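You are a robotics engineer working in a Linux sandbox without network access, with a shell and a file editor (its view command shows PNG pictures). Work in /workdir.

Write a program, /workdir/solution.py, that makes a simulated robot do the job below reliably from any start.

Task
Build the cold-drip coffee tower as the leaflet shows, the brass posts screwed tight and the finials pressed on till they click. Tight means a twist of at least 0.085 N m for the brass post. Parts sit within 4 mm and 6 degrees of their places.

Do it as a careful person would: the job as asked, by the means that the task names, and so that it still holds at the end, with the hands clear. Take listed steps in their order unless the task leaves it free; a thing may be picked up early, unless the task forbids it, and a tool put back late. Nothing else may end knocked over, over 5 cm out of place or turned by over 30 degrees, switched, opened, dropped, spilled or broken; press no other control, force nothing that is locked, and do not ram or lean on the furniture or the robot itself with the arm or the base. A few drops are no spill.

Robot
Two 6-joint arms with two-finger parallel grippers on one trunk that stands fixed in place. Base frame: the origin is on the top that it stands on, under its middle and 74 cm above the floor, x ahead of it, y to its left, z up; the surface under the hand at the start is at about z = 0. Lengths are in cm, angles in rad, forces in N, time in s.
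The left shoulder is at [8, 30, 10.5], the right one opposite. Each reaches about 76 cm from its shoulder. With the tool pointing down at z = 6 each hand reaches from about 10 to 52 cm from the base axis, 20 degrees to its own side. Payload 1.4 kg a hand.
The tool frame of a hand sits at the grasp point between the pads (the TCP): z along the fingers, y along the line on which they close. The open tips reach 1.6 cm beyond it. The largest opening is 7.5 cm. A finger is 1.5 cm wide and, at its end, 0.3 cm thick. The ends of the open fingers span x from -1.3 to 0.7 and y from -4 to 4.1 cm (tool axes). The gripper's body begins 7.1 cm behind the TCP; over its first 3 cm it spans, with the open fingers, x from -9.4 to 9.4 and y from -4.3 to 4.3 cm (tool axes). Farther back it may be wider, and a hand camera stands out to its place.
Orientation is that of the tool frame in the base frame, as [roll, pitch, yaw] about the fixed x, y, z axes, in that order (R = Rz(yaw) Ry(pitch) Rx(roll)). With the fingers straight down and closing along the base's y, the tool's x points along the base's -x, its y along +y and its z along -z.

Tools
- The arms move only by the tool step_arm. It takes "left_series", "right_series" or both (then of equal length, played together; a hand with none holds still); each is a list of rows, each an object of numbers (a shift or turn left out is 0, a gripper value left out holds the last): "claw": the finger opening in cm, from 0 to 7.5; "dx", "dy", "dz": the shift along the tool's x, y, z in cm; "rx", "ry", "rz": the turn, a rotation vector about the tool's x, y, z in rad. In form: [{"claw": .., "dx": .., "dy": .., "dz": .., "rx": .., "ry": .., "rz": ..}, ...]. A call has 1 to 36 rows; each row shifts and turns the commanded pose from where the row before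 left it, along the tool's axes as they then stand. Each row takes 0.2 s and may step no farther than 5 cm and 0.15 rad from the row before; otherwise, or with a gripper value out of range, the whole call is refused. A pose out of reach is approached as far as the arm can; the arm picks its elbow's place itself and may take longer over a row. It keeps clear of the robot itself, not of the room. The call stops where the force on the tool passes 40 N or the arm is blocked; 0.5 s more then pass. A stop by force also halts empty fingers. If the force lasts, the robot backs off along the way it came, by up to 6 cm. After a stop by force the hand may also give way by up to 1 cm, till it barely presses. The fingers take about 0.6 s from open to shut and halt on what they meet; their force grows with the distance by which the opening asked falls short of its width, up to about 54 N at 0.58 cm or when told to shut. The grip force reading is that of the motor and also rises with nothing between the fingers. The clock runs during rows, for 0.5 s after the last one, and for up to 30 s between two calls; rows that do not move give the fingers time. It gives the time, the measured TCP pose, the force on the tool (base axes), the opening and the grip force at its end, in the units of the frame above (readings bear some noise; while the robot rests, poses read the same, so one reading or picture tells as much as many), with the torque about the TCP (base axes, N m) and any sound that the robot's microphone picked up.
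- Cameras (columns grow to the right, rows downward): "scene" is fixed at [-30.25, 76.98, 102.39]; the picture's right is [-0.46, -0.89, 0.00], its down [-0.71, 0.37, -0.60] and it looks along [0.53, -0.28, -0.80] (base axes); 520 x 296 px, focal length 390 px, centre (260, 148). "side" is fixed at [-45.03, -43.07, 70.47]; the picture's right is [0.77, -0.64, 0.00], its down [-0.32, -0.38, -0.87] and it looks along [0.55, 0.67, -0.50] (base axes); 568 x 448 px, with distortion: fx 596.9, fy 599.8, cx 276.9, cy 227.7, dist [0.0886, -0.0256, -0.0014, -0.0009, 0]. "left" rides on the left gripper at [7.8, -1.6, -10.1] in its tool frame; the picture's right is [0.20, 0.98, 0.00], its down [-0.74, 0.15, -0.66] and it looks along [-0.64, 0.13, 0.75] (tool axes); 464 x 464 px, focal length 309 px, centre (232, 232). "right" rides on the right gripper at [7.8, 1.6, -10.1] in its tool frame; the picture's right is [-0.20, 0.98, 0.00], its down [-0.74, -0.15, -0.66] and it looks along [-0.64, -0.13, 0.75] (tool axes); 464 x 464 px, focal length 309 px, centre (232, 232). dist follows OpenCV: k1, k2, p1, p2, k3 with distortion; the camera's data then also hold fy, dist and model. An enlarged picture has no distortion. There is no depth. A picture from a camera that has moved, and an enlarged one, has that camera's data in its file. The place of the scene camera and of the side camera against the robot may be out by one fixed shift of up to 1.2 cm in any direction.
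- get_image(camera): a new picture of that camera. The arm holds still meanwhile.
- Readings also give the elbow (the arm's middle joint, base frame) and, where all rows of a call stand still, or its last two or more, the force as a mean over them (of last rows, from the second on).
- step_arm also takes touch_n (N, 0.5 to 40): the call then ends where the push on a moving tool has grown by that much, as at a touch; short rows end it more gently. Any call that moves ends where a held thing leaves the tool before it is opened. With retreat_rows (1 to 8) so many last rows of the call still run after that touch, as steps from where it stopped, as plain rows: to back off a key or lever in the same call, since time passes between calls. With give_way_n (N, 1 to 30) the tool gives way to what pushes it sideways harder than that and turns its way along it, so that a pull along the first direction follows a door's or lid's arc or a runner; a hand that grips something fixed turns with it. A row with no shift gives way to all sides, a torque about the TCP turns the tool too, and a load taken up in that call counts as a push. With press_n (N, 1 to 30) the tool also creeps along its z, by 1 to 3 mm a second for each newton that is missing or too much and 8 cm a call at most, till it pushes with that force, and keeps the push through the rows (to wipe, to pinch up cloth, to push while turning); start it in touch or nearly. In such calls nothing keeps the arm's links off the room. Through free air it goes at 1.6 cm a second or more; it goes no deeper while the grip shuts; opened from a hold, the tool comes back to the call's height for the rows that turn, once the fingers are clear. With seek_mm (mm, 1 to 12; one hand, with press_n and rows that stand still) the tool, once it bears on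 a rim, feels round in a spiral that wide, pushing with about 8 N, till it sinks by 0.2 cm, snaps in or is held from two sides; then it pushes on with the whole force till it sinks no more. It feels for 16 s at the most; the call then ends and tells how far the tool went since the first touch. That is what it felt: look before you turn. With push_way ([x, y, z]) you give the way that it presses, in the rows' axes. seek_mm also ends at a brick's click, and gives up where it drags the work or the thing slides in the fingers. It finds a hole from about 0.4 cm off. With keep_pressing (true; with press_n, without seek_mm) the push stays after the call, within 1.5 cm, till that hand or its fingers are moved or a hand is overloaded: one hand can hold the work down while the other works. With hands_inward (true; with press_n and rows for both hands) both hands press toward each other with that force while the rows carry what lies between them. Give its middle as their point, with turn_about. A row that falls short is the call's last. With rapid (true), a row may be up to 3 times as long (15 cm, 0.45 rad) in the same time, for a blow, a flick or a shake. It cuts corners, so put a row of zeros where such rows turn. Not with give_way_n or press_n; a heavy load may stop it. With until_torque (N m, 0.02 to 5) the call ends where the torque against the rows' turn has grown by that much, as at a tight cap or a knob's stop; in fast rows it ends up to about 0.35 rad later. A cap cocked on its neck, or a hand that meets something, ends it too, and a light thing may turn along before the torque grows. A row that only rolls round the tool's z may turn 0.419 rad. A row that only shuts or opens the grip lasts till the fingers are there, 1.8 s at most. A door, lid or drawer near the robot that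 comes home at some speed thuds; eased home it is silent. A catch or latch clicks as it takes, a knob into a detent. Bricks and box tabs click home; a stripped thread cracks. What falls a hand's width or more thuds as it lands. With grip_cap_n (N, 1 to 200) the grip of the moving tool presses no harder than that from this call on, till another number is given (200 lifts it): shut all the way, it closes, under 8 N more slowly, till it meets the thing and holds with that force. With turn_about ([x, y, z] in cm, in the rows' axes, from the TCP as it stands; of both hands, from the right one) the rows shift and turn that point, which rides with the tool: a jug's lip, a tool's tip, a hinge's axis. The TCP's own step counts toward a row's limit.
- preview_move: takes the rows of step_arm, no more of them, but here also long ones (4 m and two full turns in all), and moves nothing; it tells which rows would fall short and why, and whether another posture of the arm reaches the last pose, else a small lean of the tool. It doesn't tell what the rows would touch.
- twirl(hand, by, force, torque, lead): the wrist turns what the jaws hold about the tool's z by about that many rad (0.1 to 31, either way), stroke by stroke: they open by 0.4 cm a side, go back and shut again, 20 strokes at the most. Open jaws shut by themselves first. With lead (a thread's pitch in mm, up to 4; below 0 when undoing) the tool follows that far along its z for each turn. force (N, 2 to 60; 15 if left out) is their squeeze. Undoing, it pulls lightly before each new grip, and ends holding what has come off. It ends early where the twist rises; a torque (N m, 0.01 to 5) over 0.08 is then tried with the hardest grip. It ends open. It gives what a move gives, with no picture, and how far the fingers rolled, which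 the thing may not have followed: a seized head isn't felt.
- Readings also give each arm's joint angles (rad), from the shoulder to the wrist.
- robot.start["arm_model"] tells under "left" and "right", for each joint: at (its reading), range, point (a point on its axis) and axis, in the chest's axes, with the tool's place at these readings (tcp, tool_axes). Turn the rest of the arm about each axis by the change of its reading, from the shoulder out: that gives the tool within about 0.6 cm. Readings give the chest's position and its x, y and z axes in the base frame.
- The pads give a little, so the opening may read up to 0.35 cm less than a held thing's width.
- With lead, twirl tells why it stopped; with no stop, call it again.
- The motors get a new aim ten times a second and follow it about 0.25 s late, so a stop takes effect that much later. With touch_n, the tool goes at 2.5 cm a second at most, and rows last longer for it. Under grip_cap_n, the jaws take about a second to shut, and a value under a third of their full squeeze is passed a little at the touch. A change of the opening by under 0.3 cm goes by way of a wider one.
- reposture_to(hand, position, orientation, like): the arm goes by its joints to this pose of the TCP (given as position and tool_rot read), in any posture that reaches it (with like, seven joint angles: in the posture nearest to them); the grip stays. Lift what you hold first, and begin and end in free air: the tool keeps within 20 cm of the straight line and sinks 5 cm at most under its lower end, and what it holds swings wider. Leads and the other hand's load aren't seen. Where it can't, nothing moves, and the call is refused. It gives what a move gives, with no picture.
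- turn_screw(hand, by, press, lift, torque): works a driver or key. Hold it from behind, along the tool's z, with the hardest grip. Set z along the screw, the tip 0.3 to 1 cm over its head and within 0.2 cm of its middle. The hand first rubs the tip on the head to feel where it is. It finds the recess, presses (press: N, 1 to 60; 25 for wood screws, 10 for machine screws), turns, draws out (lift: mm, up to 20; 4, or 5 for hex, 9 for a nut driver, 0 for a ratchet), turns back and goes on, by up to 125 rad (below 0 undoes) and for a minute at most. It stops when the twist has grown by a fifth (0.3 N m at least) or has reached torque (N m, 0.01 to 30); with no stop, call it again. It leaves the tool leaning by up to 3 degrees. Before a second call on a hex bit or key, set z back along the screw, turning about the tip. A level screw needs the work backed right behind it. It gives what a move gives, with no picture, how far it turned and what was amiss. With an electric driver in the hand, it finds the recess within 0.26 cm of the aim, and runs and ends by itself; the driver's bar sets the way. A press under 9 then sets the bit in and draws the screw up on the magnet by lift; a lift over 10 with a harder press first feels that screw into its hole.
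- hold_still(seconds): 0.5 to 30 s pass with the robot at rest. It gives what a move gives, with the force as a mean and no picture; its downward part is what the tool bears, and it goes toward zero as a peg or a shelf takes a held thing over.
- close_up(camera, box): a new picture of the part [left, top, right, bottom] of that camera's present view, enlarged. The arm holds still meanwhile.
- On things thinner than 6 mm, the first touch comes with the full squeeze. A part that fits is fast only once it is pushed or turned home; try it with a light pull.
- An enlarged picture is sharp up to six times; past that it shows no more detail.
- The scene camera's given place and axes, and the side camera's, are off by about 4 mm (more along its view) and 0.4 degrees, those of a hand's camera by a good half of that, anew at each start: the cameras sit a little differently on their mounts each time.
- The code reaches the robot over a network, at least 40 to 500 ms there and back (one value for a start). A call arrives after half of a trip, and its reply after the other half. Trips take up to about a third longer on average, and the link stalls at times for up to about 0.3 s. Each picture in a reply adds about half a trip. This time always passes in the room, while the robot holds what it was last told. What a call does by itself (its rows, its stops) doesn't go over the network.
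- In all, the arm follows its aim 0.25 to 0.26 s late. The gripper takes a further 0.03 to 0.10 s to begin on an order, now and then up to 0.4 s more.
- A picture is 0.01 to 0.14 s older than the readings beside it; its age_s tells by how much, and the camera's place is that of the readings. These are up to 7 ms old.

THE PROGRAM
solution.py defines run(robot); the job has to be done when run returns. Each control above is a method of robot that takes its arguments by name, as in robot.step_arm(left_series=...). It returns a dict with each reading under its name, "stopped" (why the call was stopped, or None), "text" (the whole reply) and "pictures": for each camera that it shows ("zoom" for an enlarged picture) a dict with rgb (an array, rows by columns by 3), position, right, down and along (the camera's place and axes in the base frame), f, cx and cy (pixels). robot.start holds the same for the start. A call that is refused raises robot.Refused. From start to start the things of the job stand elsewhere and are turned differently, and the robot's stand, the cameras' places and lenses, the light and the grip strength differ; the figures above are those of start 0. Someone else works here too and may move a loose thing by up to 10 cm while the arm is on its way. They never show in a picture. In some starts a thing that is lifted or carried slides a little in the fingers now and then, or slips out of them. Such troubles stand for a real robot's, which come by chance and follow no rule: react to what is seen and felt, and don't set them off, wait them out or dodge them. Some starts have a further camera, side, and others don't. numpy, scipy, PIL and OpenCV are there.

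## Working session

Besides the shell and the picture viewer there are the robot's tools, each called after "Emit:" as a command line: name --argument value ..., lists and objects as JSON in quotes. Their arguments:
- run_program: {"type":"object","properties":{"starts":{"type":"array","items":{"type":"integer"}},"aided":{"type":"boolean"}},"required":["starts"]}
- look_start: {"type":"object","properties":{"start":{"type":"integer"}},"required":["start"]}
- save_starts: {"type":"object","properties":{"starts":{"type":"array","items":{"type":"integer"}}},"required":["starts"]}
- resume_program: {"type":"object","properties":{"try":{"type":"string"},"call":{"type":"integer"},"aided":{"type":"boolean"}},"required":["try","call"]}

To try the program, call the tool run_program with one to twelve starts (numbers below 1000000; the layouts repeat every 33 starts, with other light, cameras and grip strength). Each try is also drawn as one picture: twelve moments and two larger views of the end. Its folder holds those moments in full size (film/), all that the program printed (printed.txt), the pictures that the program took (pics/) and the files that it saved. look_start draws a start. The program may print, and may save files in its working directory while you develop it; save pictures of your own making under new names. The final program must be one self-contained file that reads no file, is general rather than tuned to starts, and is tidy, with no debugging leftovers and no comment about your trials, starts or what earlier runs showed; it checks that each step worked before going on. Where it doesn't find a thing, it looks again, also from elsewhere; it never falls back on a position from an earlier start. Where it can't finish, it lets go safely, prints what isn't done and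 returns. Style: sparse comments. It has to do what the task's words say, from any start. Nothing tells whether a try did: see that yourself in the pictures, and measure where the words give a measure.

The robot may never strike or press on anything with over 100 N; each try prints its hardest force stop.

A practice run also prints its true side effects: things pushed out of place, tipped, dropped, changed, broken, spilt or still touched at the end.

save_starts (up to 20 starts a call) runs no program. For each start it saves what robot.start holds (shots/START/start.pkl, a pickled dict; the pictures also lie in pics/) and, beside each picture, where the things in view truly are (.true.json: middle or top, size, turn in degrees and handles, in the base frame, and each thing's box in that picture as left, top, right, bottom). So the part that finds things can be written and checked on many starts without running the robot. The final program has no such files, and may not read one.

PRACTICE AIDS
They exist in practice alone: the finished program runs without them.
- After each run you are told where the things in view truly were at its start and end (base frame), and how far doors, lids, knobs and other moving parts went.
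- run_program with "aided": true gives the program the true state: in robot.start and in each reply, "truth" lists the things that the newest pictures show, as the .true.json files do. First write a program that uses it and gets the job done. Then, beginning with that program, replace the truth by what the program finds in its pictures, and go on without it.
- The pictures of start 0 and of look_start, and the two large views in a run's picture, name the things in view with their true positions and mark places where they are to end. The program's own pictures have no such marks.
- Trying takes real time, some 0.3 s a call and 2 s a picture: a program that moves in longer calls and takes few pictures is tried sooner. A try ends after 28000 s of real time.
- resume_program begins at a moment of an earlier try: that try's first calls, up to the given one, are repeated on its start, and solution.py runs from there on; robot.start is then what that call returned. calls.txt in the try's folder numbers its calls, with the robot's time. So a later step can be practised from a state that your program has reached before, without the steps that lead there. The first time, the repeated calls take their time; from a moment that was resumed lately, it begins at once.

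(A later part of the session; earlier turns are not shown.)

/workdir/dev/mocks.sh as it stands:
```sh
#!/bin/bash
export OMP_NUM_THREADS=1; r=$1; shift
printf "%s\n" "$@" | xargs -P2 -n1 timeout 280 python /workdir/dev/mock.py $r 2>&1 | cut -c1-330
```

```bash
cd /workdir && cat src/a_geom.py src/b_est.py
```

```text
"""Builds the cold-drip coffee tower.

Every part is a known solid of revolution. One Kalman filter holds the poses of the parts, the cameras and the
errors of both arms, and is corrected by matching the parts' outlines to edges in the pictures. Each part is
looked at, gripped, lined up by sight over its seat, set down by feel and checked. Lengths are in cm.
"""
import contextlib
import copy
import functools
import itertools

import cv2
import numpy as np
from numpy.linalg import norm
from scipy.linalg import block_diag
from scipy.optimize import linear_sum_assignment
from scipy.spatial import ConvexHull, KDTree
from scipy.spatial.transform import Rotation

DEG = np.pi / 180
UP = np.array([0.0, 0.0, 1.0])


# ---------------------------------------------------------------- rigid motions

def rot(vector):
    return cv2.Rodrigues(np.array(vector, float))[0]


def rotvec(R):
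    return Rotation.from_matrix(R).as_rotvec()


def rx(a):
    c, s = np.cos(a), np.sin(a)
    return np.array([[1, 0, 0], [0, c, -s], [0, s, c]])


def ry(a):
    c, s = np.cos(a), np.sin(a)
    return np.array([[c, 0, s], [0, 1, 0], [-s, 0, c]])


def rz(a):
    c, s = np.cos(a), np.sin(a)
    return np.array([[c, -s, 0], [s, c, 0], [0, 0, 1]])


def frame(R=np.eye(3), p=(0, 0, 0)):
    M = np.eye(4)
    M[:3, :3], M[:3, 3] = R, p
    return M


def at(p, yaw=0.0):
    return frame(rz(yaw), p)


def inverse(M):
    return frame(M[:3, :3].T, -M[:3, :3].T @ M[:3, 3])


def apply(M, X):
    return np.asarray(X, float) @ M[:3, :3].T + M[:3, 3]


def raised(M, height):
    return frame(M[:3, :3], M[:3, 3] + UP * height)


def about(point, vector):
    R = rot(vector)
    return frame(R, point - R @ point)


def between(A, B, u):
    return frame(A[:3, :3] @ rot(u * rotvec(A[:3, :3].T @ B[:3, :3])), A[:3, 3] + u * (B[:3, 3] - A[:3, 3]))


def skew(p):
    return np.array([[0, -p[2], p[1]], [p[2], 0, -p[0]], [-p[1], p[0], 0]])


def adjoint(M):
    """Carries a small motion (shift, turn) from the frame M to the frame that M is given in."""
    A = np.zeros((6, 6))
    A[:3, :3] = A[3:, 3:] = M[:3, :3]
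    A[:3, 3:] = skew(M[:3, 3]) @ M[:3, :3]
    return A


def wrap(angle, period=2 * np.pi):
    return (angle + period / 2) % period - period / 2


def yaw_of(M):
    return np.arctan2(M[1, 0], M[0, 0])


def tilt_of(M):
    return np.arccos(np.clip(M[2, 2], -1, 1))


def lies(M):
    return tilt_of(M) > 60 * DEG


def on_end(M):
    return abs(M[2, 2]) > 0.9


def unit(v):
    return v / (norm(v, axis=-1, keepdims=True) + 1e-12)


def circle(radius, count):
    a = np.arange(count) * 2 * np.pi / count
    return radius * np.c_[np.cos(a), np.sin(a)]


# ---------------------------------------------------------------- the arms

SIDES = {'left': 1, 'right': -1}
WRIST_TO_TOOL = np.array([[0, 0, 1.0], [0, 1, 0], [-1, 0, 0]])
TCP_OFFSET = np.array([4.4, 0, 16.63])
UPPER_ARM, FOREARM, WRIST = 26.4, np.array([24.5, 0, 6.0]), 7.4
LIMITS = np.array([[-2.58, 2.58], [-1.535, 2.059], [-1.535, 1.483], [-1.535, 1.535], [-1.535, 1.535], [-2.059, 2.059]])
OPEN, SHUT, PINCH = 7.5, 0.5, (-0.1, 0, 0.8)


def foot_of(side):
    return np.array([6, 30.0 * SIDES[side], 10.5])


def links(side, q):
    """The frames of the six joints and of the tool."""
    turns = (rz(q[0]), ry(q[1]), ry(q[2]), ry(q[3]), rz(q[4]), rx(q[5]), WRIST_TO_TOOL)
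    shifts = (foot_of(side), (2, 0, 0), (0, 0, UPPER_ARM), FOREARM, (WRIST, 0, 0), (0, 0, 0), WRIST_TO_TOOL @ TCP_OFFSET)
    return list(itertools.accumulate(map(frame, turns, shifts), np.matmul))


def joint_twists(frames):
    axes = np.array([M[:3, k] for M, k in zip(frames, (2, 1, 1, 1, 2, 0))])
    return np.c_[np.cross([M[:3, 3] for M in frames[:6]], axes), axes].T


def joints_for(side, M):
    """The joint angles that put the tool at M, or None."""
    w = M[:3, 3] - M[:3, :3] @ TCP_OFFSET - foot_of(side)
    swing = np.arctan2(w[1], w[0])
    N = rz(-swing) @ M[:3, :3] @ WRIST_TO_TOOL.T
    pitch = np.arctan2(-N[2, 0], N[0, 0])
    u, v = np.hypot(w[0], w[1]) - 2 - WRIST * np.cos(pitch), w[2] + WRIST * np.sin(pitch)
    d = np.hypot(u, v)
    c = (UPPER_ARM ** 2 + d * d - FOREARM @ FOREARM) / (2 * UPPER_ARM * d)
    if abs(c) > 1:
        return None
    shoulder = np.arctan2(u, v) - np.arccos(c)
    fore = np.arctan2(UPPER_ARM * np.cos(shoulder) - v, u - UPPER_ARM * np.sin(shoulder)) + np.arctan2(FOREARM[2], FOREARM[0])
    return np.array([swing, shoulder, fore - shoulder, pitch - fore, np.arcsin(np.clip(N[1, 0], -1, 1)),
                     np.arctan2(-N[1, 2], N[1, 1])])


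def slack(q):
    return -1.0 if q is None else min((q - LIMITS[:, 0]).min(), (LIMITS[:, 1] - q).min())


def hand_pose(p, heading, lean):
    """The tool at p with its closing line level and its fingers leaning towards heading."""
    return frame(rz(heading) @ ry(np.pi / 2 - lean) @ WRIST_TO_TOOL, p)


def heading_of(M):
    return np.arctan2(-M[0, 1], M[1, 1])


def bearing(side, p):
    return np.arctan2(*(np.asarray(p)[:2] - foot_of(side)[:2])[::-1])


class Block:
    """A convex piece of the robot or the room."""

    def __init__(self, corners):
        self.corners = np.array(corners, float)
        hull = ConvexHull(self.corners)
        self.corners, self.planes = self.corners[hull.vertices], np.unique(np.round(hull.equations, 5), axis=0)
        self.centre = (self.corners.min(0) + self.corners.max(0)) / 2
        self.radius = norm(self.corners - self.centre, axis=1).max()
        edges = np.vstack([np.linspace(*hull.points[face[[k, k - 1]]], 20) for face in hull.simplices for k in range(3)])
        self.samples = edges[np.unique(np.round(edges / 2.5), axis=0, return_index=True)[1]]

    def distance(self, X):
        return (X @ self.planes[:, :3].T + self.planes[:, 3]).max(1)

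    def hides(self, X, eye, margin):
        a = X @ self.planes[:, :3].T + self.planes[:, 3] - margin
        b = self.planes[:, :3] @ eye + self.planes[:, 3] - margin
        if b.max() < 1:
            return np.zeros(len(X), bool)
        with np.errstate(all='ignore'):
            t = a / (a - b)
        enter, leave = np.where(a > 0, t, 0).max(1), np.where(b > 0, t, 1).min(1)
        return (enter < leave) & ~((a > 0) & (b > 0)).any(1)


def box(x, y, z):
    return list(itertools.product(x, y, z))


def rod(a, b, radius):
    a, b = np.array(a, float), np.array(b, float)
    across = np.linalg.svd((b - a)[None])[2][1:]
    return [p + r for p in (a, b) for r in circle(radius * 1.05, 8) @ across]


def finger(sign):
    tip, waist, root = box((-0.6, 0.7), (0, 0.3), [1.6]), box((-3.2, 0.7), (0, 0.8), [-1.1]), box((-8.6, 0.7), (0.1, 2.7), [-6.3])
    return [Block(np.array(piece) * [1, sign, 1]) for piece in (tip + waist, waist + root)]


FINGERS = {1: finger(1), -1: finger(-1)}
PALM = [Block(box((-9.4, 1.0), (-4.8, 4.8), (-9.0, -6.3))), Block(rod((-4.4, 0, -9), (-4.4, 0, -20), 3.4))]
HAND_CAMERA = {side: [Block(box((7.3, 10.2), (-1.6 * s - 1.4, -1.6 * s + 1.4), (-12.7, -9.7))),
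                      Block(rod((0, 0, -9), (8.7, -1.6 * s, -11.6), 0.9))] for side, s in SIDES.items()}
LINK_BLOCKS = [Block(rod((0, 0, -10.4), (0, 0, -9), 3.3) + rod((0.7, 0, -1), (1, 0, 3.6), 4.8)),
               Block(box((-3.6, 3.6), (-4.2, 4.2), (0, 30))),
               Block(box((-3.5, 8), (-4.2, 4.2), (-3.6, 8.5)) + box([27.5], (-3.6, 3.6), (2.8, 9.4))),
               Block(box((-2, 11), (-4.2, 4.2), (-3.4, 3.6)) + box((3.5, 11), (-3.2, 3.2), [10]))]


def arm_blocks(side, frames, width):
    """The pieces of an arm, each with its frame."""
    tool = frames[6]
    pieces = [(block, tool @ at((0, sign * width / 2, 0))) for sign in (1, -1) for block in FINGERS[sign]]
    return pieces + [(block, tool) for block in PALM + HAND_CAMERA[side]] + list(zip(LINK_BLOCKS, frames))


MAST = [Block(rod((0, 0, 0), (0, 0, 9), 5.4)), Block(rod((1, 0, 8), (-16, 0, 55), 2.6)), Block(box((-19, -6), (-6, 6), (54, 68)))]


# ---------------------------------------------------------------- the parts

def solid(z0, z1, r0, r1=None, bore=0.0, edges='bts', xy=(0, 0)):
    """A frustum. Its edges that show: b bottom, t top, s sides, i top of the bore, j bottom of the bore."""
    return (*xy, z0, z1, r0, r0 if r1 is None else r1, bore, edges)


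def post(shoulder, top):
    return [solid(0.02, shoulder, 0.84), solid(shoulder, top - 0.43, 0.396, edges='s'), solid(top - 0.43, top, 0.4, 0.23, edges='ts')]


def cap(radius, bore):
    return [solid(0, 0.7, radius - 0.515, radius - 0.33, bore=bore, edges='bs'), solid(0.7, 1.68, radius, bore=bore, edges='btsi')]


def footed_glass(radius, foot, height):
    return [solid(0.06, 0.3, 1.772, 1.9, edges='b'), solid(0.3, foot, 1.9, edges='s'),
            solid(foot, height, radius, bore=radius - 0.25, edges='btsi')]


BOLTS = circle(5.5, 3)
RACK = [(kind, (x, y, 0.8)) for kind, y in (('brass', -2.8), ('black', 2.8)) for x in (-8.75, -3.25, 2.25)] + [('valve', (8.75, 0, 1.1))]
SHAPES = {
    'base': [solid(0, 1.21, 8.58, edges='b'), solid(1.21, 2.39, 8.58, bore=2.92, edges='btsi')]
    + [solid(2.4, 3.55, 0.29, edges='s', xy=xy) for xy in BOLTS],
    'deck': [solid(0, 1.0, 6.995, bore=2.01, edges='btsij')] + [solid(1.0, 1.0, 0.48, edges='t', xy=xy) for xy in BOLTS],
    'brass': post(9.2, 11.8),
    'black': post(8.8, 11.0),
    'valve': [solid(0, 1.7, 0.3, edges='s'), solid(1.7, 2.13, 0.888, edges='bt'), solid(2.15, 7.5, 0.26, edges='s'),
              solid(7.5, 9.0, 0.49, edges='bs'), solid(9.0, 9.4, 0.49, 0.3, edges='ts')],
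    'finial': [solid(0, 1.55, 0.893, edges='bs'), solid(1.55, 2.2, 0.9, 0.51, edges='ts')],
    'beaker': [solid(0.17, 7.4, 2.797, bore=2.55, edges='btsi')],
    'narrow': footed_glass(2.39, 1.7, 6.6),
    'wide': footed_glass(2.894, 1.76, 7.2),
    'collar': cap(2.78, 1.2),
    'spreader': cap(2.385, 0.3),
    'lid': cap(2.88, 0.735),
    'filter': [solid(0.09, 0.36, 1.98, edges='bt'), solid(0.36, 2.6, 0.296, edges='s'), solid(2.6, 3.7, 0.538)],
    'rack': [solid(0, 0.8, 3.4, xy=(x, y)) for x in (-8.75, -3.25, 2.25, 8.75) for y in (-2.8, 2.8)] + [solid(0.8, 2.8, 1.2, xy=(8.75, 0))],
}
GLASSES, CAPS = ('beaker', 'narrow', 'wide'), ('collar', 'spreader', 'lid')
HEIGHT = {kind: max(s[3] for s in shape) for kind, shape in SHAPES.items()}
RADIUS = {kind: max(s[4] for s in shape) for kind, shape in SHAPES.items()}
CORE = {kind: min(HEIGHT[kind] / 2, *[s[4] for s in shape if s[2] < HEIGHT[kind] / 2 < s[3]]) for kind, shape in SHAPES.items()}
LYING = {'valve': 93.4 * DEG, 'filter': 113.2 * DEG, **dict.fromkeys(('brass', 'black', 'finial', *GLASSES, *CAPS), 90 * DEG)}


def lift_of(kind, tilt):
    """The height of a part's origin when it is tilted and touches the table."""
    return max(r * np.sin(tilt) - z * np.cos(tilt) for s in SHAPES[kind] for z, r in zip(s[2:4], s[4:6]))


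def outline(kind, eye, focal, gap):
    """Points on the edges that a part shows to the eye (in its own frame), and the edges' directions there."""
    points, ways = [], []
    for x, y, z0, z1, r0, r1, bore, edges in SHAPES[kind]:
        d = eye - [x, y, (z0 + z1) / 2]
        per_cm, level = focal / norm(d) / gap, np.hypot(d[0], d[1])
        for edge in edges:
            if edge == 's':
                cosine = ((r0 + r1) / 2 + (r1 - r0) / (z1 - z0) * d[2]) / level
                if abs(cosine) > 0.95:
                    continue
                count = int(np.clip((z1 - z0) * per_cm * level / norm(d), 1, 40))
                u = (np.arange(count)[:, None] + 0.5) / count * 0.9 + 0.05
                for a in np.arctan2(d[1], d[0]) + np.array([-1, 1]) * np.arccos(cosine):
                    low = np.array([x + r0 * np.cos(a), y + r0 * np.sin(a), z0])
                    way = np.array([x + r1 * np.cos(a), y + r1 * np.sin(a), z1]) - low
                    points.append(low + u * way)
                    ways.append(np.tile(unit(way), (count, 1)))
            else:
                r, z = {'b': (r0, z0), 't': (r1, z1), 'i': (bore, z1), 'j': (bore, z0)}[edge]
                ring = circle(1, int(np.clip(6.3 * r * per_cm, 6, 140)))
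                points.append(np.c_[[x, y] + r * ring, np.full(len(ring), z)])
                ways.append(np.c_[-ring[:, 1], ring[:, 0], np.zeros(len(ring))])
    return np.vstack(points), np.vstack(ways)


def hidden_by(kind, X, eye, margin=0.03):
    """Which points the part hides from the eye (all in its own frame)."""
    hidden, D = np.zeros(len(X), bool), eye - X
    for x, y, z0, z1, r0, r1, bore, _ in SHAPES[kind]:
        if z1 == z0:
            continue
        P, r = X[:, :2] - [x, y], min(r0, r1) - margin
        with np.errstate(all='ignore'):
            ta, tb = (z0 + margin - X[:, 2]) / D[:, 2], (z1 - margin - X[:, 2]) / D[:, 2]
            a, b = (D[:, :2] ** 2).sum(1), (P * D[:, :2]).sum(1)
            root = np.sqrt(b * b - a * ((P * P).sum(1) - r * r))
            enter = np.maximum(np.maximum(np.minimum(ta, tb), (-b - root) / a), 0)
            leave = np.minimum(np.minimum(np.maximum(ta, tb), (-b + root) / a), 1)
            through = enter < leave
            if bore:
                ends = [norm(P + D[:, :2] * t[:, None], axis=1) for t in (enter, leave)]
                through &= np.maximum(*ends) > bore + margin
        hidden |= through
    return hidden


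def on_silhouette(kind, X, way, eye):
    aside = 0.15 * unit(np.cross(way, X - eye))
    return ~(hidden_by(kind, 2 * (X + aside) - eye, eye) & hidden_by(kind, 2 * (X - aside) - eye, eye))


# ---------------------------------------------------------------- the estimate

class Filter:
    """The mean and covariance of everything that is not known exactly."""

    def __init__(self):
        self.x, self.P = np.zeros(0), np.zeros((0, 0))

    def grow(self, sigma):
        block = slice(len(self.x), len(self.x) + len(sigma))
        self.x, self.P = np.r_[self.x, np.zeros(len(sigma))], block_diag(self.P, np.diag(np.square(sigma)))
        return block

    def measure(self, G, residual, sigma):
        gain = self.P @ G.T @ np.linalg.inv(G @ self.P @ G.T + np.diag(np.square(sigma)))
        self.x, self.P = self.x + gain @ residual, self.P - gain @ G @ self.P

    def fade(self, block, keep, sigma):
        """Keeps that share of what is known of a block and adds fresh uncertainty."""
        self.x[block] *= keep
        self.P[block] *= np.reshape(keep, (-1, 1))
        self.P[:, block] *= keep
        self.P[block, block] += np.diag(np.square(sigma))


def spread(xy, z, tilt, yaw):
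    return np.array([xy, xy, z, tilt * DEG, tilt * DEG, yaw * DEG])


class Node:
    """A rigid thing, with an uncertain pose in its parent's frame."""

    def __init__(self, est, kind, local, sigma, parent=None):
        self.est, self.kind, self.local, self.parent = est, kind, local, parent
        self.block = est.grow(sigma)

    def relative(self):
        x = self.est.x[self.block]
        return self.local @ frame(rot(x[3:]), x[:3])

    def pose(self):
        return self.parent.pose() @ self.relative() if self.parent else self.relative()

    def position(self):
        return self.pose()[:3, 3]

    def jacobian(self):
        J = self.parent.jacobian() if self.parent else np.zeros((6, len(self.est.x)))
        J[:, self.block] += adjoint(self.pose())
        return J

    def loosen(self, sigma, about=None):
        """Lets it have moved, about its own frame or one given in its parent's."""
        A = np.eye(6) if about is None else adjoint(inverse(self.relative()) @ about)
        self.est.P[self.block, self.block] += A @ np.diag(np.square(sigma)) @ A.T

    def reset(self, parent, local, sigma):
        """Starts afresh from a pose, with an uncertainty along the parent's axes."""
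        self.parent, self.local = parent, local
        self.est.fade(self.block, 0.0, np.zeros(6))
        self.loosen(sigma, at(local[:3, 3]))

    def attach(self, parent):
        """Changes the parent and keeps the pose, with all that is known of it."""
        M, J = self.pose(), self.jacobian()
        F = np.eye(len(self.est.x))
        F[self.block] = adjoint(inverse(M)) @ (J - parent.jacobian() if parent else J)
        self.est.P = F @ self.est.P @ F.T
        self.est.x[self.block] = 0
        self.parent, self.local = parent, inverse(parent.pose()) @ M if parent else M

    def motion_against(self, other, M):
        """How the state moves this node against the other, as a small motion of the frame M."""
        return adjoint(inverse(M)) @ (self.jacobian() - other.jacobian() if other else self.jacobian())


# ---------------------------------------------------------------- pictures

class Picture:
    def __init__(self, camera, data):
        self.camera, self.rgb = camera, np.asarray(data['rgb'], np.float32)
        self.focal = np.array([data['f'], data.get('fy', data['f'])])
        self.centre, self.size = np.array([data['cx'], data['cy']]), np.array(self.rgb.shape[1::-1])
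        self.smooth = cv2.GaussianBlur(self.rgb, (0, 0), 0.7)
        self.known = data.get('known', np.ones(self.rgb.shape[:2], bool))
        self.levels = {}

    def project(self, X, C=None):
        """Pixels and depths of points."""
        c = apply(inverse(self.camera.pose() if C is None else C), X)
        return c[..., :2] / np.maximum(c[..., 2:], 0.1) * self.focal + self.centre, c[..., 2]

    def coarseness(self, point):
        """The size of a pixel at that point."""
        return norm(point - self.camera.position()) / self.focal[0]

    def on_plane(self, uv, z):
        C = self.camera.pose()
        rays = np.c_[(uv - self.centre) / self.focal, np.ones(len(uv))] @ C[:3, :3].T
        return C[:3, 3] + rays * ((z - C[2, 3]) / np.minimum(rays[:, 2], -1e-3))[:, None]

    def inside(self, uv, border=3):
        x, y = np.clip(uv, 0, self.size - 1).astype(int).T
        return ((uv > border) & (uv < self.size - border)).all(-1) & self.known[y, x]

    def steps(self, uv, normal, reach):
        """The offsets and strengths of the clearest edges across each point of an outline."""
        s = np.arange(-reach - 1, reach + 1.01, 0.5)
        along, profile = normal[:, ::-1] * [1, -1], 0
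        for k in (-1.2, 0, 1.2):
            at_ = ((uv + k * along - 0.5)[:, None] + s[:, None] * normal[:, None]).astype(np.float32)
            profile = profile + cv2.remap(self.smooth, at_, None, cv2.INTER_LINEAR, borderMode=cv2.BORDER_REPLICATE) / 3
        g = norm(profile[:, 2:] - profile[:, :-2], axis=2)
        a, b, c = g[:, :-2], g[:, 1:-1], g[:, 2:]
        strength = np.where((b >= a) & (b > c), b * b / (b * b + (2 + 0.025 * profile[:, 2:-2].mean(2)) ** 2), 0)
        offset = s[2:-2] + 0.25 * (a - c) / np.minimum(a - 2 * b + c, -1e-6)
        light = profile.mean(2) + 5
        offset += 0.4 * (light[:, 4:] - light[:, :-4]) / (light[:, 4:] + light[:, :-4])  # blur lets the brighter side grow
        rank = strength * (1 + 0.05 * np.log1p(b))
        best = np.argsort(-rank, axis=1)[:, :4]
        return np.take_along_axis(offset, best, 1), np.take_along_axis(strength, best, 1)

    def edge_maps(self, scale):
        """Edge strength by direction (eight of them), in a copy of the picture shrunk by scale."""
        if scale not in self.levels:
            small = cv2.resize(self.rgb, None, fx=1 / scale, fy=1 / scale, interpolation=cv2.INTER_AREA)
            small = cv2.GaussianBlur(small, (0, 0), 0.9)
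            gx, gy = cv2.Sobel(small, -1, 1, 0) / 8, cv2.Sobel(small, -1, 0, 1) / 8
            xx, xy, yy = (gx * gx).sum(2), (gx * gy).sum(2), (gy * gy).sum(2)
            floor = xx + yy + (2 + 0.025 * small.mean(2)) ** 2
            self.levels[scale] = np.array([np.maximum((xx - yy) * np.float32(np.cos(a)) + 2 * xy * np.float32(np.sin(a)), 0) / floor
                                           for a in np.arange(8) * np.pi / 4])
        return self.levels[scale]


def direction_bin(normal):
    return np.round(np.arctan2(normal[..., 1], normal[..., 0]) * 8 / np.pi).astype(int) % 8


class Outline:
    """The edges of one part that one picture should show."""

    def __init__(self, picture, part, others, blocks, gap=3.5):
        self.picture, self.part = picture, part
        C, self.M = picture.camera.pose(), part.pose()
        eye = C[:3, 3]
        own_eye = apply(inverse(self.M), eye)
        local, way = outline(part.kind, own_eye, picture.focal[0], gap)
        X = apply(self.M, local)
        uv, depth = picture.project(X, C)
        shown = ~hidden_by(part.kind, local, own_eye)
        self.whole = shown.sum()
        keep = np.flatnonzero(shown & picture.inside(uv) & (depth > 2))
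        through = GLASSES if isinstance(part.parent, Arm) or 0.5 < tilt_of(self.M) < 1 else ()  # if it is held or leans in one
        for other, M in others:
            if other is not part and other.kind not in through and len(keep) and self.may_hide(other, M, eye):
                A = inverse(M)
                keep = keep[~hidden_by(other.kind, apply(A, X[keep]), apply(A, eye))]
        for block, M in blocks:
            if len(keep):
                A = inverse(M)
                keep = keep[~block.hides(apply(A, X[keep]), apply(A, eye), 0.12)]
        X, self.uv, depth = X[keep], uv[keep], depth[keep]
        along = unit(picture.project(X + 0.01 * way[keep] @ self.M[:3, :3].T, C)[0] - self.uv)
        self.normal = along[:, ::-1] * [-1, 1]
        across = self.normal * picture.focal
        pull = np.c_[across, -((self.uv - picture.centre) * self.normal).sum(1)] / depth[:, None] @ C[:3, :3].T
        self.middle = X.mean(0) if len(X) else self.M[:3, 3]
        self.rows = np.c_[pull, np.cross(X - self.middle, pull)]
        self.G = part.motion_against(picture.camera, at(self.middle))
        self.ray, self.quality, self.shares = self.middle - eye, 0.0, np.ones(len(X))
        if part.kind == 'collar':  # black on black hardly shows
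            self.shares[~on_silhouette(part.kind, local[keep], way[keep], own_eye)] = 0.15

    def may_hide(self, other, M, eye):
        mine, theirs = apply(self.M, UP * HEIGHT[self.part.kind] / 2) - eye, apply(M, UP * HEIGHT[other.kind] / 2) - eye
        sizes = [np.hypot(RADIUS[kind], HEIGHT[kind] / 2) for kind in (self.part.kind, other.kind)]
        return norm(unit(mine) - unit(theirs)) < 1.3 * (sizes[0] / norm(mine) + sizes[1] / norm(theirs))

    def model_error(self):
        pixel = norm(self.ray) / self.picture.focal[0]
        size = np.hypot(RADIUS[self.part.kind], HEIGHT[self.part.kind] / 2)
        sideways = np.hypot(0.01, 0.15 * pixel)
        shift = sideways ** 2 * np.eye(3) + np.outer(self.ray, self.ray) * (sideways / size) ** 2
        return block_diag(shift, np.eye(3) * (sideways / size) ** 2)

    def pixel_jacobian(self):
        C = self.picture.camera.pose()
        c = self.ray @ C[:3, :3]
        return np.c_[np.eye(2), -c[:2] / c[2]] * self.picture.focal[:, None] / c[2] @ C[:3, :3].T @ self.G[:3]

    def best_shift(self, covariance):
        """Where the whole outline fits best, within three sigma of where it is expected."""
        reach = min(3 * np.sqrt(np.linalg.eigvalsh(covariance)[1]) + 2, 200)
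        size = self.uv.std(0).min()
        scale = 2 ** int(np.clip(np.log2(max(min(reach / 8, size / 4), 1)), 0, 3))
        n = int(reach / scale) + 1
        maps = np.pad(self.picture.edge_maps(scale), ((0, 0), (n + 1, n + 1), (n + 1, n + 1)))
        score = sum(maps[k, y + 1:y + 2 * n + 2, x + 1:x + 2 * n + 2]
                    for (x, y), k in zip((self.uv / scale).astype(int), direction_bin(self.normal))) / len(self.uv)
        shifts = np.stack(np.meshgrid(*[np.arange(-n, n + 1.0) * scale] * 2), -1)
        distance = (shifts @ np.linalg.inv(covariance + np.eye(2) * scale ** 2) * shifts).sum(-1)
        best = np.unravel_index(np.argmax(score - 0.01 * distance), score.shape)
        return shifts[best], score[best], scale


def fit_outlines(est, make, prior, reaches):
    """Moves the state till the outlines lie on edges. Returns them, with the covariance that follows."""
    x0, P0 = prior
    for reach in reaches:
        lines = make()
        if not lines:
            return [], P0
        G = np.vstack([line.G for line in lines])
        S = G @ P0 @ G.T + block_diag(*[line.model_error() for line in lines])
        mean, d = G @ (x0 - est.x), np.zeros(len(G))
        steps = [line.picture.steps(line.uv, line.normal, reach) for line in lines]
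        for width in np.geomspace(reach / 2, 0.8, 7):
            H, b = [], []
            for line, (offset, strength), move in zip(lines, steps, d.reshape(-1, 6)):
                miss = offset - (line.rows @ move)[:, None]
                weight = strength * np.exp(-0.5 * (miss / width) ** 2)
                line.quality = np.average(weight.max(1), weights=line.shares)
                weight = weight / (weight.sum(1, keepdims=True) + 0.25) / (0.9 * width) ** 2
                H.append(line.rows.T * weight.sum(1) @ line.rows)
                b.append(line.rows.T @ (weight * miss).sum(1))
            H = block_diag(*H)
            K = np.linalg.inv(np.eye(len(G)) + H @ S)
            pull = K @ (np.concatenate(b) + H @ (d - mean))
            d = mean + S @ pull
        est.x = x0 + P0 @ G.T @ pull
    P = P0 - P0 @ G.T @ K @ H @ G @ P0
    return lines, (P + P.T) / 2


def track(est, pairs, parts, blocks, least=0.42, search=True):
    """Corrects the estimate by (picture, part) pairs. Returns the outlines; those under least were not used."""
    def outlines(chosen):
        others = [(part, part.pose()) for part in parts]
        lines = [Outline(picture, part, others, blocks) for picture, part in chosen]
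        return [line for line in lines if len(line.uv) >= 8]

    prior = est.x.copy(), est.P.copy()
    for line in sorted(outlines(pairs if search else []), key=lambda line: -len(line.uv)):
        for line in outlines([(line.picture, line.part)]):
            G = line.pixel_jacobian()
            covariance = G @ est.P @ G.T
            if np.trace(covariance) > 1.5 ** 2:
                shift, score, scale = line.best_shift(covariance)
                if score > least:
                    est.measure(G, shift, [scale, scale])
    lines, P = fit_outlines(est, lambda: outlines(pairs), prior, (7 if search else 4, 3))
    good = [line for line in lines if line.quality >= least]
    if len(good) < len(lines):
        again, P = fit_outlines(est, lambda: outlines([(line.picture, line.part) for line in good]), prior, (3,))
        lines = again + [line for line in lines if line not in good]
        if not again:
            est.x = prior[0]
    est.P = P
    return lines
```

```bash
cd /workdir && cat src/c_arm.py src/d_see.py
```

```text
# ---------------------------------------------------------------- the robot

FRICTION = np.array([1.5, 2.2, 2.7, 8.8, 8.0, 8.7]) * 1e-3
STIFFNESS = np.array([300, 300, 450, 15, 17, 9]) * 100.0
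BACKLASH = np.array([2.5e-3, 0, 0, 0, 0, 0])
SLOP = spread(0.045, 0.045, 0.13, 0.13)
# joint offsets, shift and tilt of the foot, and the bend of four joints under the hand's weight
ARM_MEAN = np.r_[np.zeros(10), -0.014, 2.4e-4, 0, 3e-4, 3e-4]
ARM_SIGMA = np.r_[0.012, 0.012, 0.02, 0.055, 0.035, 0.035, 2, 2, 2, 0.003, 0.005, 1e-4, 1e-4, 3e-4, 4e-4]


def levers(frames):
    return np.r_[-UP, np.cross(apply(frames[6], (-4.4, 0, -9)), -UP)] @ joint_twists(frames)


def pushing(q, frames, point, force):
    """The angles to ask for so that the soft joints, standing at q, push that point straight down with that force."""
    return q - force * np.r_[UP, np.cross(point, UP)] @ joint_twists(frames) / STIFFNESS


class Arm:
    """An arm: its readings, its command and the errors that lie between the readings and its true pose."""

    def __init__(self, est, side, reply):
        self.est, self.side, self.foot = est, side, foot_of(side)
        self.block, self.slop = est.grow(ARM_SIGMA), est.grow(SLOP)
        self.q, self.play, self.load = joints_for(side, hand_pose((40, 29.7 * SIDES[side], 13), 0, 0)), 0.0, None
        self.refused = []  # postures at which the robot would not go on, for fear of meeting itself
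        home = links(side, self.q)[6]
        est.measure((adjoint(at(-home[:3, 3])) @ self.jacobian())[:3], home[:3, 3] - self.position(), [0.2] * 3)
        self.read(reply)
        self.lose_command()

    def read(self, reply):
        side, s = self.side, SIDES[self.side]
        self.reading = frame(Rotation.from_euler('xyz', reply[side + '_tool_rot']).as_matrix(), reply[side + '_position'])
        a = reply[side + '_joint angles']
        q = np.array([-s * a[0], a[1], a[3] - np.pi / 2, a[4], s * (a[5] - np.pi / 2), -s * a[6]])
        other = joints_for(side, self.reading)
        if other is not None and norm(other - q) < 0.02:
            q = (q + other) / 2
        moved = norm(q - self.q)
        if moved > 1e-3:
            keep = 0.65 * np.exp(-moved / 0.5)
            self.est.fade(self.slop, keep, SLOP * np.sqrt(1 - keep ** 2))
        self.play = np.clip(self.play + (q - self.q)[0] / BACKLASH[0], -1, 1)
        self.q, self.width = q, reply[side + '_width']
        self.force, self.torque = np.array(reply[side + '_contact_force']), np.array(reply[side + '_wrist_torque'])

    def errors(self, frames):
        """The true frame of the foot, and how far the joints stand from their readings."""
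        x = self.est.x[self.block] + ARM_MEAN
        return at(x[6:9]) @ about(self.foot, (x[9], x[10], 0)), x[:6] + np.r_[0, x[11:], 0] * levers(frames)

    def frames(self):
        stand, offsets = self.errors(links(self.side, self.q))
        return [stand @ M for M in links(self.side, self.q + offsets - BACKLASH * self.play)]

    def slop_frame(self):
        x = self.est.x[self.slop]
        return frame(rot(x[3:]), x[:3])

    def pose(self):
        return self.frames()[6] @ self.slop_frame()

    def position(self):
        return self.pose()[:3, 3]

    def jacobian(self):
        frames, J = self.frames(), np.zeros((6, len(self.est.x)))
        twists = joint_twists(frames)
        J[:, self.block] = np.c_[twists, adjoint(at(self.foot))[:, :5], (twists * levers(frames))[:, 1:5]]
        J[:, self.slop] = adjoint(frames[6])
        return J

    def aim(self, M):
        """The readings at which the tool truly lies at M, or None."""
        stand, offsets = self.errors(links(self.side, self.q))
        q = joints_for(self.side, inverse(stand) @ M @ inverse(self.slop_frame()))
        return None if q is None else q - self.errors(links(self.side, q))[1]

    def rows(self, path):
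        """The rows that lead through these joint angles, with each joint led by its friction and backlash."""
        rows, way, play, last = [], np.zeros(6), self.play, self.q - BACKLASH * self.play
        for q in path:
            way = np.clip(way + (q - last) / 2e-3, -1, 1)
            play = np.clip(play + 2 * (q - last)[0] / BACKLASH[0], -1, 1)
            M, last = links(self.side, q + FRICTION * way + BACKLASH * play)[6], q
            D = inverse(self.command) @ M
            pieces = int(max(norm(D[:3, 3]) / 4.9, norm(rotvec(D[:3, :3])) / 0.147)) + 1
            for A, B in itertools.pairwise(between(self.command, M, u) for u in np.linspace(0, 1, pieces + 1)):
                D = inverse(A) @ B
                rows.append(dict(zip(('dx', 'dy', 'dz', 'rx', 'ry', 'rz'), map(float, np.r_[D[:3, 3], rotvec(D[:3, :3])]))))
            self.command = frame(rot(rotvec(M[:3, :3])), M[:3, 3])
        self.expected = links(self.side, last + BACKLASH * play)[6]
        return rows

    def lose_command(self):
        """After a stop the command lies near the reading."""
        self.command, self.free_moves = self.reading, 0

    def learn_command(self):
        """A free move that ends off its aim tells where the command really lies."""
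        self.free_moves = 1 if norm((self.reading - self.expected)[:3, 3]) > 1 else self.free_moves + 1
        self.command = between(self.command, self.reading @ inverse(self.expected) @ self.command, max(0.8 / self.free_moves, 0.2))

    def blocks(self):
        return arm_blocks(self.side, self.frames(), self.width)


def camera_pose(data):
    u, _, v = np.linalg.svd(np.array([data['right'], data['down'], data['along']]).T)
    return frame(u @ v, data['position'])


def stitched(tiles):
    """One picture from enlarged parts of the same view."""
    scale = [tiles[0]['f'] / tile['f'] for tile in tiles]
    corners = np.array([k * np.array([-t['cx'], -t['cy'], t['rgb'].shape[1] - t['cx'], t['rgb'].shape[0] - t['cy']])
                        for k, t in zip(scale, tiles)])
    low = corners[:, :2].min(0)
    size = tuple(int(n) for n in corners[:, 2:].max(0) - low)
    rgb, known = np.zeros((size[1], size[0], 3), np.uint8), np.zeros(size[::-1], bool)
    for k, tile, corner in zip(scale, tiles, corners):
        A = np.c_[np.eye(2) * k, corner[:2] - low + (k - 1) / 2]
        covered = cv2.warpAffine(np.ones(tile['rgb'].shape[:2], np.uint8), A, size, flags=cv2.INTER_NEAREST) > 0
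        rgb[covered] = cv2.warpAffine(np.ascontiguousarray(tile['rgb']), A, size, borderMode=cv2.BORDER_REPLICATE)[covered]
        known |= covered
    return dict(tiles[0], rgb=rgb, cx=-low[0], cy=-low[1], known=known)


# ---------------------------------------------------------------- finding things

# log(red / green), log(blue / green) and log(green), each against the table's: the mean and the spread
GLASS, STEEL = ((-0.11, 0.01, -0.28), (0.05, 0.07, 0.35)), ((0.01, -0.08, -0.25), (0.06, 0.16, 0.55))
BRASS, WALNUT = ((0.36, -1.4, -0.55), (0.18, 0.45, 0.45)), ((0.43, -0.48, -0.6), (0.13, 0.16, 0.45))
COLOURS = {
    'base': WALNUT, 'deck': WALNUT, 'brass': BRASS, 'valve': BRASS, 'finial': BRASS, 'filter': STEEL, 'spreader': STEEL,
    'beaker': GLASS, 'narrow': GLASS, 'wide': GLASS, 'lid': ((0.24, -0.44, -0.07), (0.08, 0.14, 0.3)),
    'black': ((0.05, -0.05, -1.8), (0.25, 0.25, 0.5)), 'collar': ((0.03, -0.05, -1.1), (0.1, 0.18, 0.55)),
}
STANDS_AT = {'deck': 1.4, **{kind: place[2] for kind, place in RACK}}
STEP, CELL = 0.3, 16
CORNER = np.array([-10.0, -72.0])
CELLS = np.array(list(itertools.product(range(18), range(35))))
SPOTS = np.c_[CORNER + (CELLS + 0.5) * CELL * STEP, np.full(len(CELLS), 1.0)]
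REACHED = (SPOTS[:, 0] > -5) & (np.min([norm(SPOTS[:, :2] - foot_of(side)[:2], axis=1) for side in SIDES], 0) < 68)


def tint(rgb):
    logs = np.log(rgb + 6)
    return np.stack([logs[..., 0] - logs[..., 1], logs[..., 2] - logs[..., 1], logs[..., 1]], -1)


def unhidden(X, eye, blocks, margin):
    clear = np.ones(len(X), bool)
    for block, M in blocks:
        A = inverse(M)
        clear[clear] = ~block.hides(apply(A, X[clear]), apply(A, eye), margin)
    return clear


def inner_points(kind):
    _, _, z0, z1, r, _, bore, _ = max(SHAPES[kind], key=lambda s: s[4] * (s[3] - s[2] + s[4] + s[6]))
    if kind == 'valve':
        return np.outer([2, 3.5, 5, 6.5, 7.9, 8.6], UP)
    if z1 - z0 > r:
        return np.c_[circle(0.3 * r, 8), np.linspace(z0, z1, 10)[1:-1]]
    return np.c_[circle((r + max(bore, 0.3 * r)) / 2, 8), np.full(8, z1)]


def standing(z):
    return [at(UP * z)]


def slanted(tilt, origin, count=12):
    return [at((0, 0, 0), yaw) @ frame(ry(tilt), origin) for yaw in np.arange(count) * 2 * np.pi / count]


def tumbled(kind):
    """The groups of poses in which a part that has fallen over may rest, with its middle over the origin."""
    groups = []
    for tilt in [LYING[kind]] + [np.pi] * (kind in GLASSES + CAPS) if kind in LYING else []:
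        M = frame(ry(tilt), (-np.sin(tilt) * HEIGHT[kind] / 2, 0, lift_of(kind, tilt)))
        groups.append([frame(rz(yaw)) @ M for yaw in np.arange(0, 360, 360 if on_end(M) else 4 if HEIGHT[kind] > 8 else 10) * DEG])
    return groups


def rested(kind, M, props):
    """The pose into which a part settles from M on the table and on flat things, each given as x, y, radius and top."""
    X, middle = apply(M, SURFACE[kind]), apply(M, UP * HEIGHT[kind] / 2)
    floor = ((norm(X[:, None, :2] - props[:, :2], axis=2) < props[:, 2]) * props[:, 3]).max(1)
    slopes = np.arange(-0.4, 0.41, 0.025)[:, None] * unit(M[:2, 2]) * (not on_end(M))
    lifts = (floor - X[:, 2] - slopes @ (X - middle)[:, :2].T).max(1)
    best = np.argmin(lifts + 0.1 * norm(slopes, axis=1))
    return raised(about(middle, np.cross((*slopes[best], 0), UP)) @ M, lifts[best])


def peaks(scores, poses, count):
    """The best scores that stand out from their neighbours, each with its pose."""
    best = scores.max(0)
    index = np.argwhere((best > 0.25) & (best == cv2.dilate(best, np.ones((9, 9)))))
    index = index[np.argsort(-best[tuple(index.T)])[:count]]
    return [(best[i, j], at((*(CORNER + (i * STEP, j * STEP)), 0)) @ poses[np.argmax(scores[:, i, j])]) for i, j in index]


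class Scan:
    """How well a part, at each point of the table, fits one picture."""

    def __init__(self, picture, blocks, table):
        self.picture, self.C = picture, picture.camera.pose()
        eye = self.C[:3, 3]
        pixels = np.stack(np.meshgrid(*[np.arange(0, n, 6) + 3.0 for n in picture.size]), -1)
        clear = unhidden(picture.on_plane(pixels.reshape(-1, 2), 1.0), eye, blocks, 0.2).reshape(pixels.shape[:2])
        self.clear = np.kron(clear, np.ones((6, 6), bool))[:picture.size[1], :picture.size[0]] & picture.known
        self.clear[[0, -1]] = self.clear[:, [0, -1]] = False
        self.tints = tint(picture.smooth) - table

    def shown(self, z):
        (uv, depth), half, focal = self.picture.project(SPOTS + UP * z, self.C), self.picture.size / 2, self.picture.focal[0]
        return (np.abs(uv - half) < half + 4 * focal / np.maximum(depth[:, None], 5)).all(1) & (depth > 5) & (depth < 0.3 * focal)

    def likeness(self, kind, x, y):
        mean, sigma = np.float32(COLOURS[kind])
        return np.exp(-0.3 * (((self.tints[y, x] - mean) / sigma) ** 2).sum(-1))

    def pixels(self, places, offsets):
        K = np.c_[np.diag(self.picture.focal), self.picture.centre]
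        K = np.vstack([K, UP]) @ self.C[:3, :3].T
        h = np.float32(K @ (places - self.C[:3, 3]).T)[:, :, None] + np.float32(K @ offsets.T)[:, None]
        depth = np.maximum(h[2], 1)
        return [np.clip(h[k] / depth, 0, self.picture.size[k] - 1).astype(int) for k in (0, 1)]

    def colour(self, kind, places, offsets):
        x, y = self.pixels(places, offsets)
        seen = self.clear[y, x]
        return (self.likeness(kind, x, y) * seen).sum(1) / np.maximum(seen.sum(1), 0.6 * seen.shape[1])

    def scores(self, kind, poses, cells=REACHED):
        scores = np.zeros((len(poses), *(CELLS.max(0) + 1) * CELL), np.float32)
        grid, inner = np.array(list(itertools.product(range(CELL), repeat=2))), [apply(M, inner_points(kind)) for M in poses]
        for cell in CELLS[cells & self.shown(poses[0][2, 3])]:
            index = cell * CELL + grid
            places = np.c_[CORNER + index * STEP, np.zeros(len(index))]
            if len(poses) > 1 and self.colour(kind, places, apply(poses[0], [UP * HEIGHT[kind] / 2])).max() < 0.15:
                continue
            for layer, M, offsets in zip(scores, poses, inner):
                colour = self.colour(kind, places, offsets)
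                likely = colour > 0.2
                if likely.any():
                    layer[tuple(index[likely].T)] = self.edges(kind, places[likely], M) * np.sqrt(colour[likely])
        return scores

    def edges(self, kind, places, M):
        middle = places.mean(0)
        eye = apply(inverse(M), self.C[:3, 3] - middle)
        X, way = outline(kind, eye, norm(eye), 0.12 * max(RADIUS[kind], 2) + 0.1)
        shown = ~hidden_by(kind, X, eye) & (norm(X[:, :2], axis=1) > 6 if RADIUS[kind] > 6 else True)
        X, way = apply(M, X[shown]), way[shown] @ M[:3, :3].T
        along = self.picture.project(middle + X + 0.01 * way, self.C)[0] - self.picture.project(middle + X, self.C)[0]
        scale = 2 ** int(np.clip(np.log2(STEP * self.picture.focal[0] / norm(eye) / 1.6), 0, 2))
        maps = self.picture.edge_maps(scale)
        x, y = self.pixels(places, X)
        seen = self.clear[y, x]
        strength = maps[direction_bin(along[:, ::-1] * [-1, 1]), np.minimum(y // scale, maps.shape[1] - 1),
                        np.minimum(x // scale, maps.shape[2] - 1)]
        return (strength * seen).sum(1) / np.maximum(seen.sum(1), 0.75 * len(X))

    def best_near(self, kind, M, steps):
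        shifts = np.array(box(*[range(-steps, steps + 1)] * 2, [0])) * STEP
        scores = self.edges(kind, shifts, M) * np.sqrt(self.colour(kind, shifts, apply(M, inner_points(kind))))
        return scores.max(), at(shifts[np.argmax(scores)]) @ M

    def propped(self, kind, M, props):
        """The best score and pose, if any, of a part that seems to be on the table at M but rests on other things."""
        middle, found = apply(M, UP * HEIGHT[kind] / 2), []
        ray = self.C[:3, 3] - middle
        for lift, turn in itertools.product((0.8, 1.6, 2.4), [0] if on_end(M) else np.r_[-16:17:4, 164:197:4] * DEG):
            N = rested(kind, at(ray * [1, 1, 0] * lift / ray[2]) @ about(middle, UP * turn) @ M, props)
            if abs(apply(N, UP * HEIGHT[kind] / 2)[2] - middle[2] - lift) < 0.6:
                found.append(self.best_near(kind, N, 7))
        return sorted(found, key=lambda pair: -pair[0])[:1]

    def leaning(self, kind, thing, floor):
        """The best scores and poses of a cap that stands on that level and leans on a round thing."""
        middle, radius, half, found = thing.middle(), RADIUS[thing.kind], HEIGHT[kind] / 2, []
        if not self.picture.inside(self.picture.project(np.c_[middle[:2] + circle(radius + 2, 12), np.full(12, floor + 2)])[0]).any():
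            return []
        for tilt in np.array([22, 36, 50, 64, 202, 216, 230, 244]) * DEG:
            z, slope = floor + lift_of(kind, abs(wrap(tilt))) + half * np.cos(tilt), tilt % np.pi
            rise = middle[2] + HEIGHT[thing.kind] / 2 - (thing.kind == 'base') - z + half * np.cos(slope)
            x = radius + min(rise / np.tan(slope), RADIUS[kind] * np.cos(slope)) + half * np.sin(slope)
            found += [self.best_near(kind, at(middle * [1, 1, 0]) @ M @ at(-half * UP), 3) for M in slanted(tilt, (x, 0, z), int(2.2 * x + 8))]
        found.sort(key=lambda pair: -pair[0])
        return [pair for pair in found[:4] if pair[0] > 0.2]

    def on_deck(self, kind, poses, top):
        """The best scores and poses of a part on the deck whose top is there."""
        poses = [raised(M, top[2]) for M in poses]
        seen = peaks(self.scores(kind, poses, norm((SPOTS - top)[:, :2], axis=1) < 10), poses, 4)
        return [(score, M) for score, M in seen if norm((apply(M, UP * HEIGHT[kind] / 2) - top)[:2]) < 7]

    def at_seat(self, kind, seat, entry):
        """Scores and poses of a part that fell into its seat or onto the way in. The valve would lean in its glass."""
        poses = [seat @ M for M in slanted(43 * DEG, (-2.4, 0, 1.9), 36) if kind == 'valve']
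        leaning = sorted(((self.edges(kind, np.zeros((1, 3)), M)[0], M) for M in poses), key=lambda pair: -pair[0])
        return [self.best_near(kind, seat, 1), self.best_near(kind, raised(seat, entry), 8)] + leaning[:3]

    def rack_poses(self, members):
        """The best fitting pose of the rack with these (kind, place) on it."""
        scores = {kind: self.scores(kind, standing(STANDS_AT[kind])) for kind in {kind for kind, _ in members}}
        maps = {kind: cv2.dilate(layers[0], np.ones((2, 2))) for kind, layers in scores.items()}
        poses = np.array([peak @ at((0, 0, 0), yaw) @ at((-place[0], -place[1], 0)) for kind, place in members
                          for _, peak in peaks(scores[kind], standing(0), 4) for yaw in np.arange(0, 360, 2) * DEG])
        if not len(poses):
            return []
        total = 0
        for kind, place in members:
            index = np.round(((poses @ np.r_[place, 1])[:, :2] - CORNER) / STEP).astype(int)
            total = total + maps[kind][tuple(np.clip(index, 0, np.array(maps[kind].shape) - 1).T)]
        return [poses[np.argmax(total)]] if total.max() > 0.25 * len(members) else []
```

```bash
cd /workdir && (time bash dev/mocks.sh 022 3 4) 2>&1 | tail -20
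```

```text
3 left [] calls 705 t 973.1 cpu 46 takes 20 []
4 left [] calls 719 t 994.7 cpu 54 takes 20 []

real	0m56.120s
user	1m41.234s
sys	0m0.171s
```

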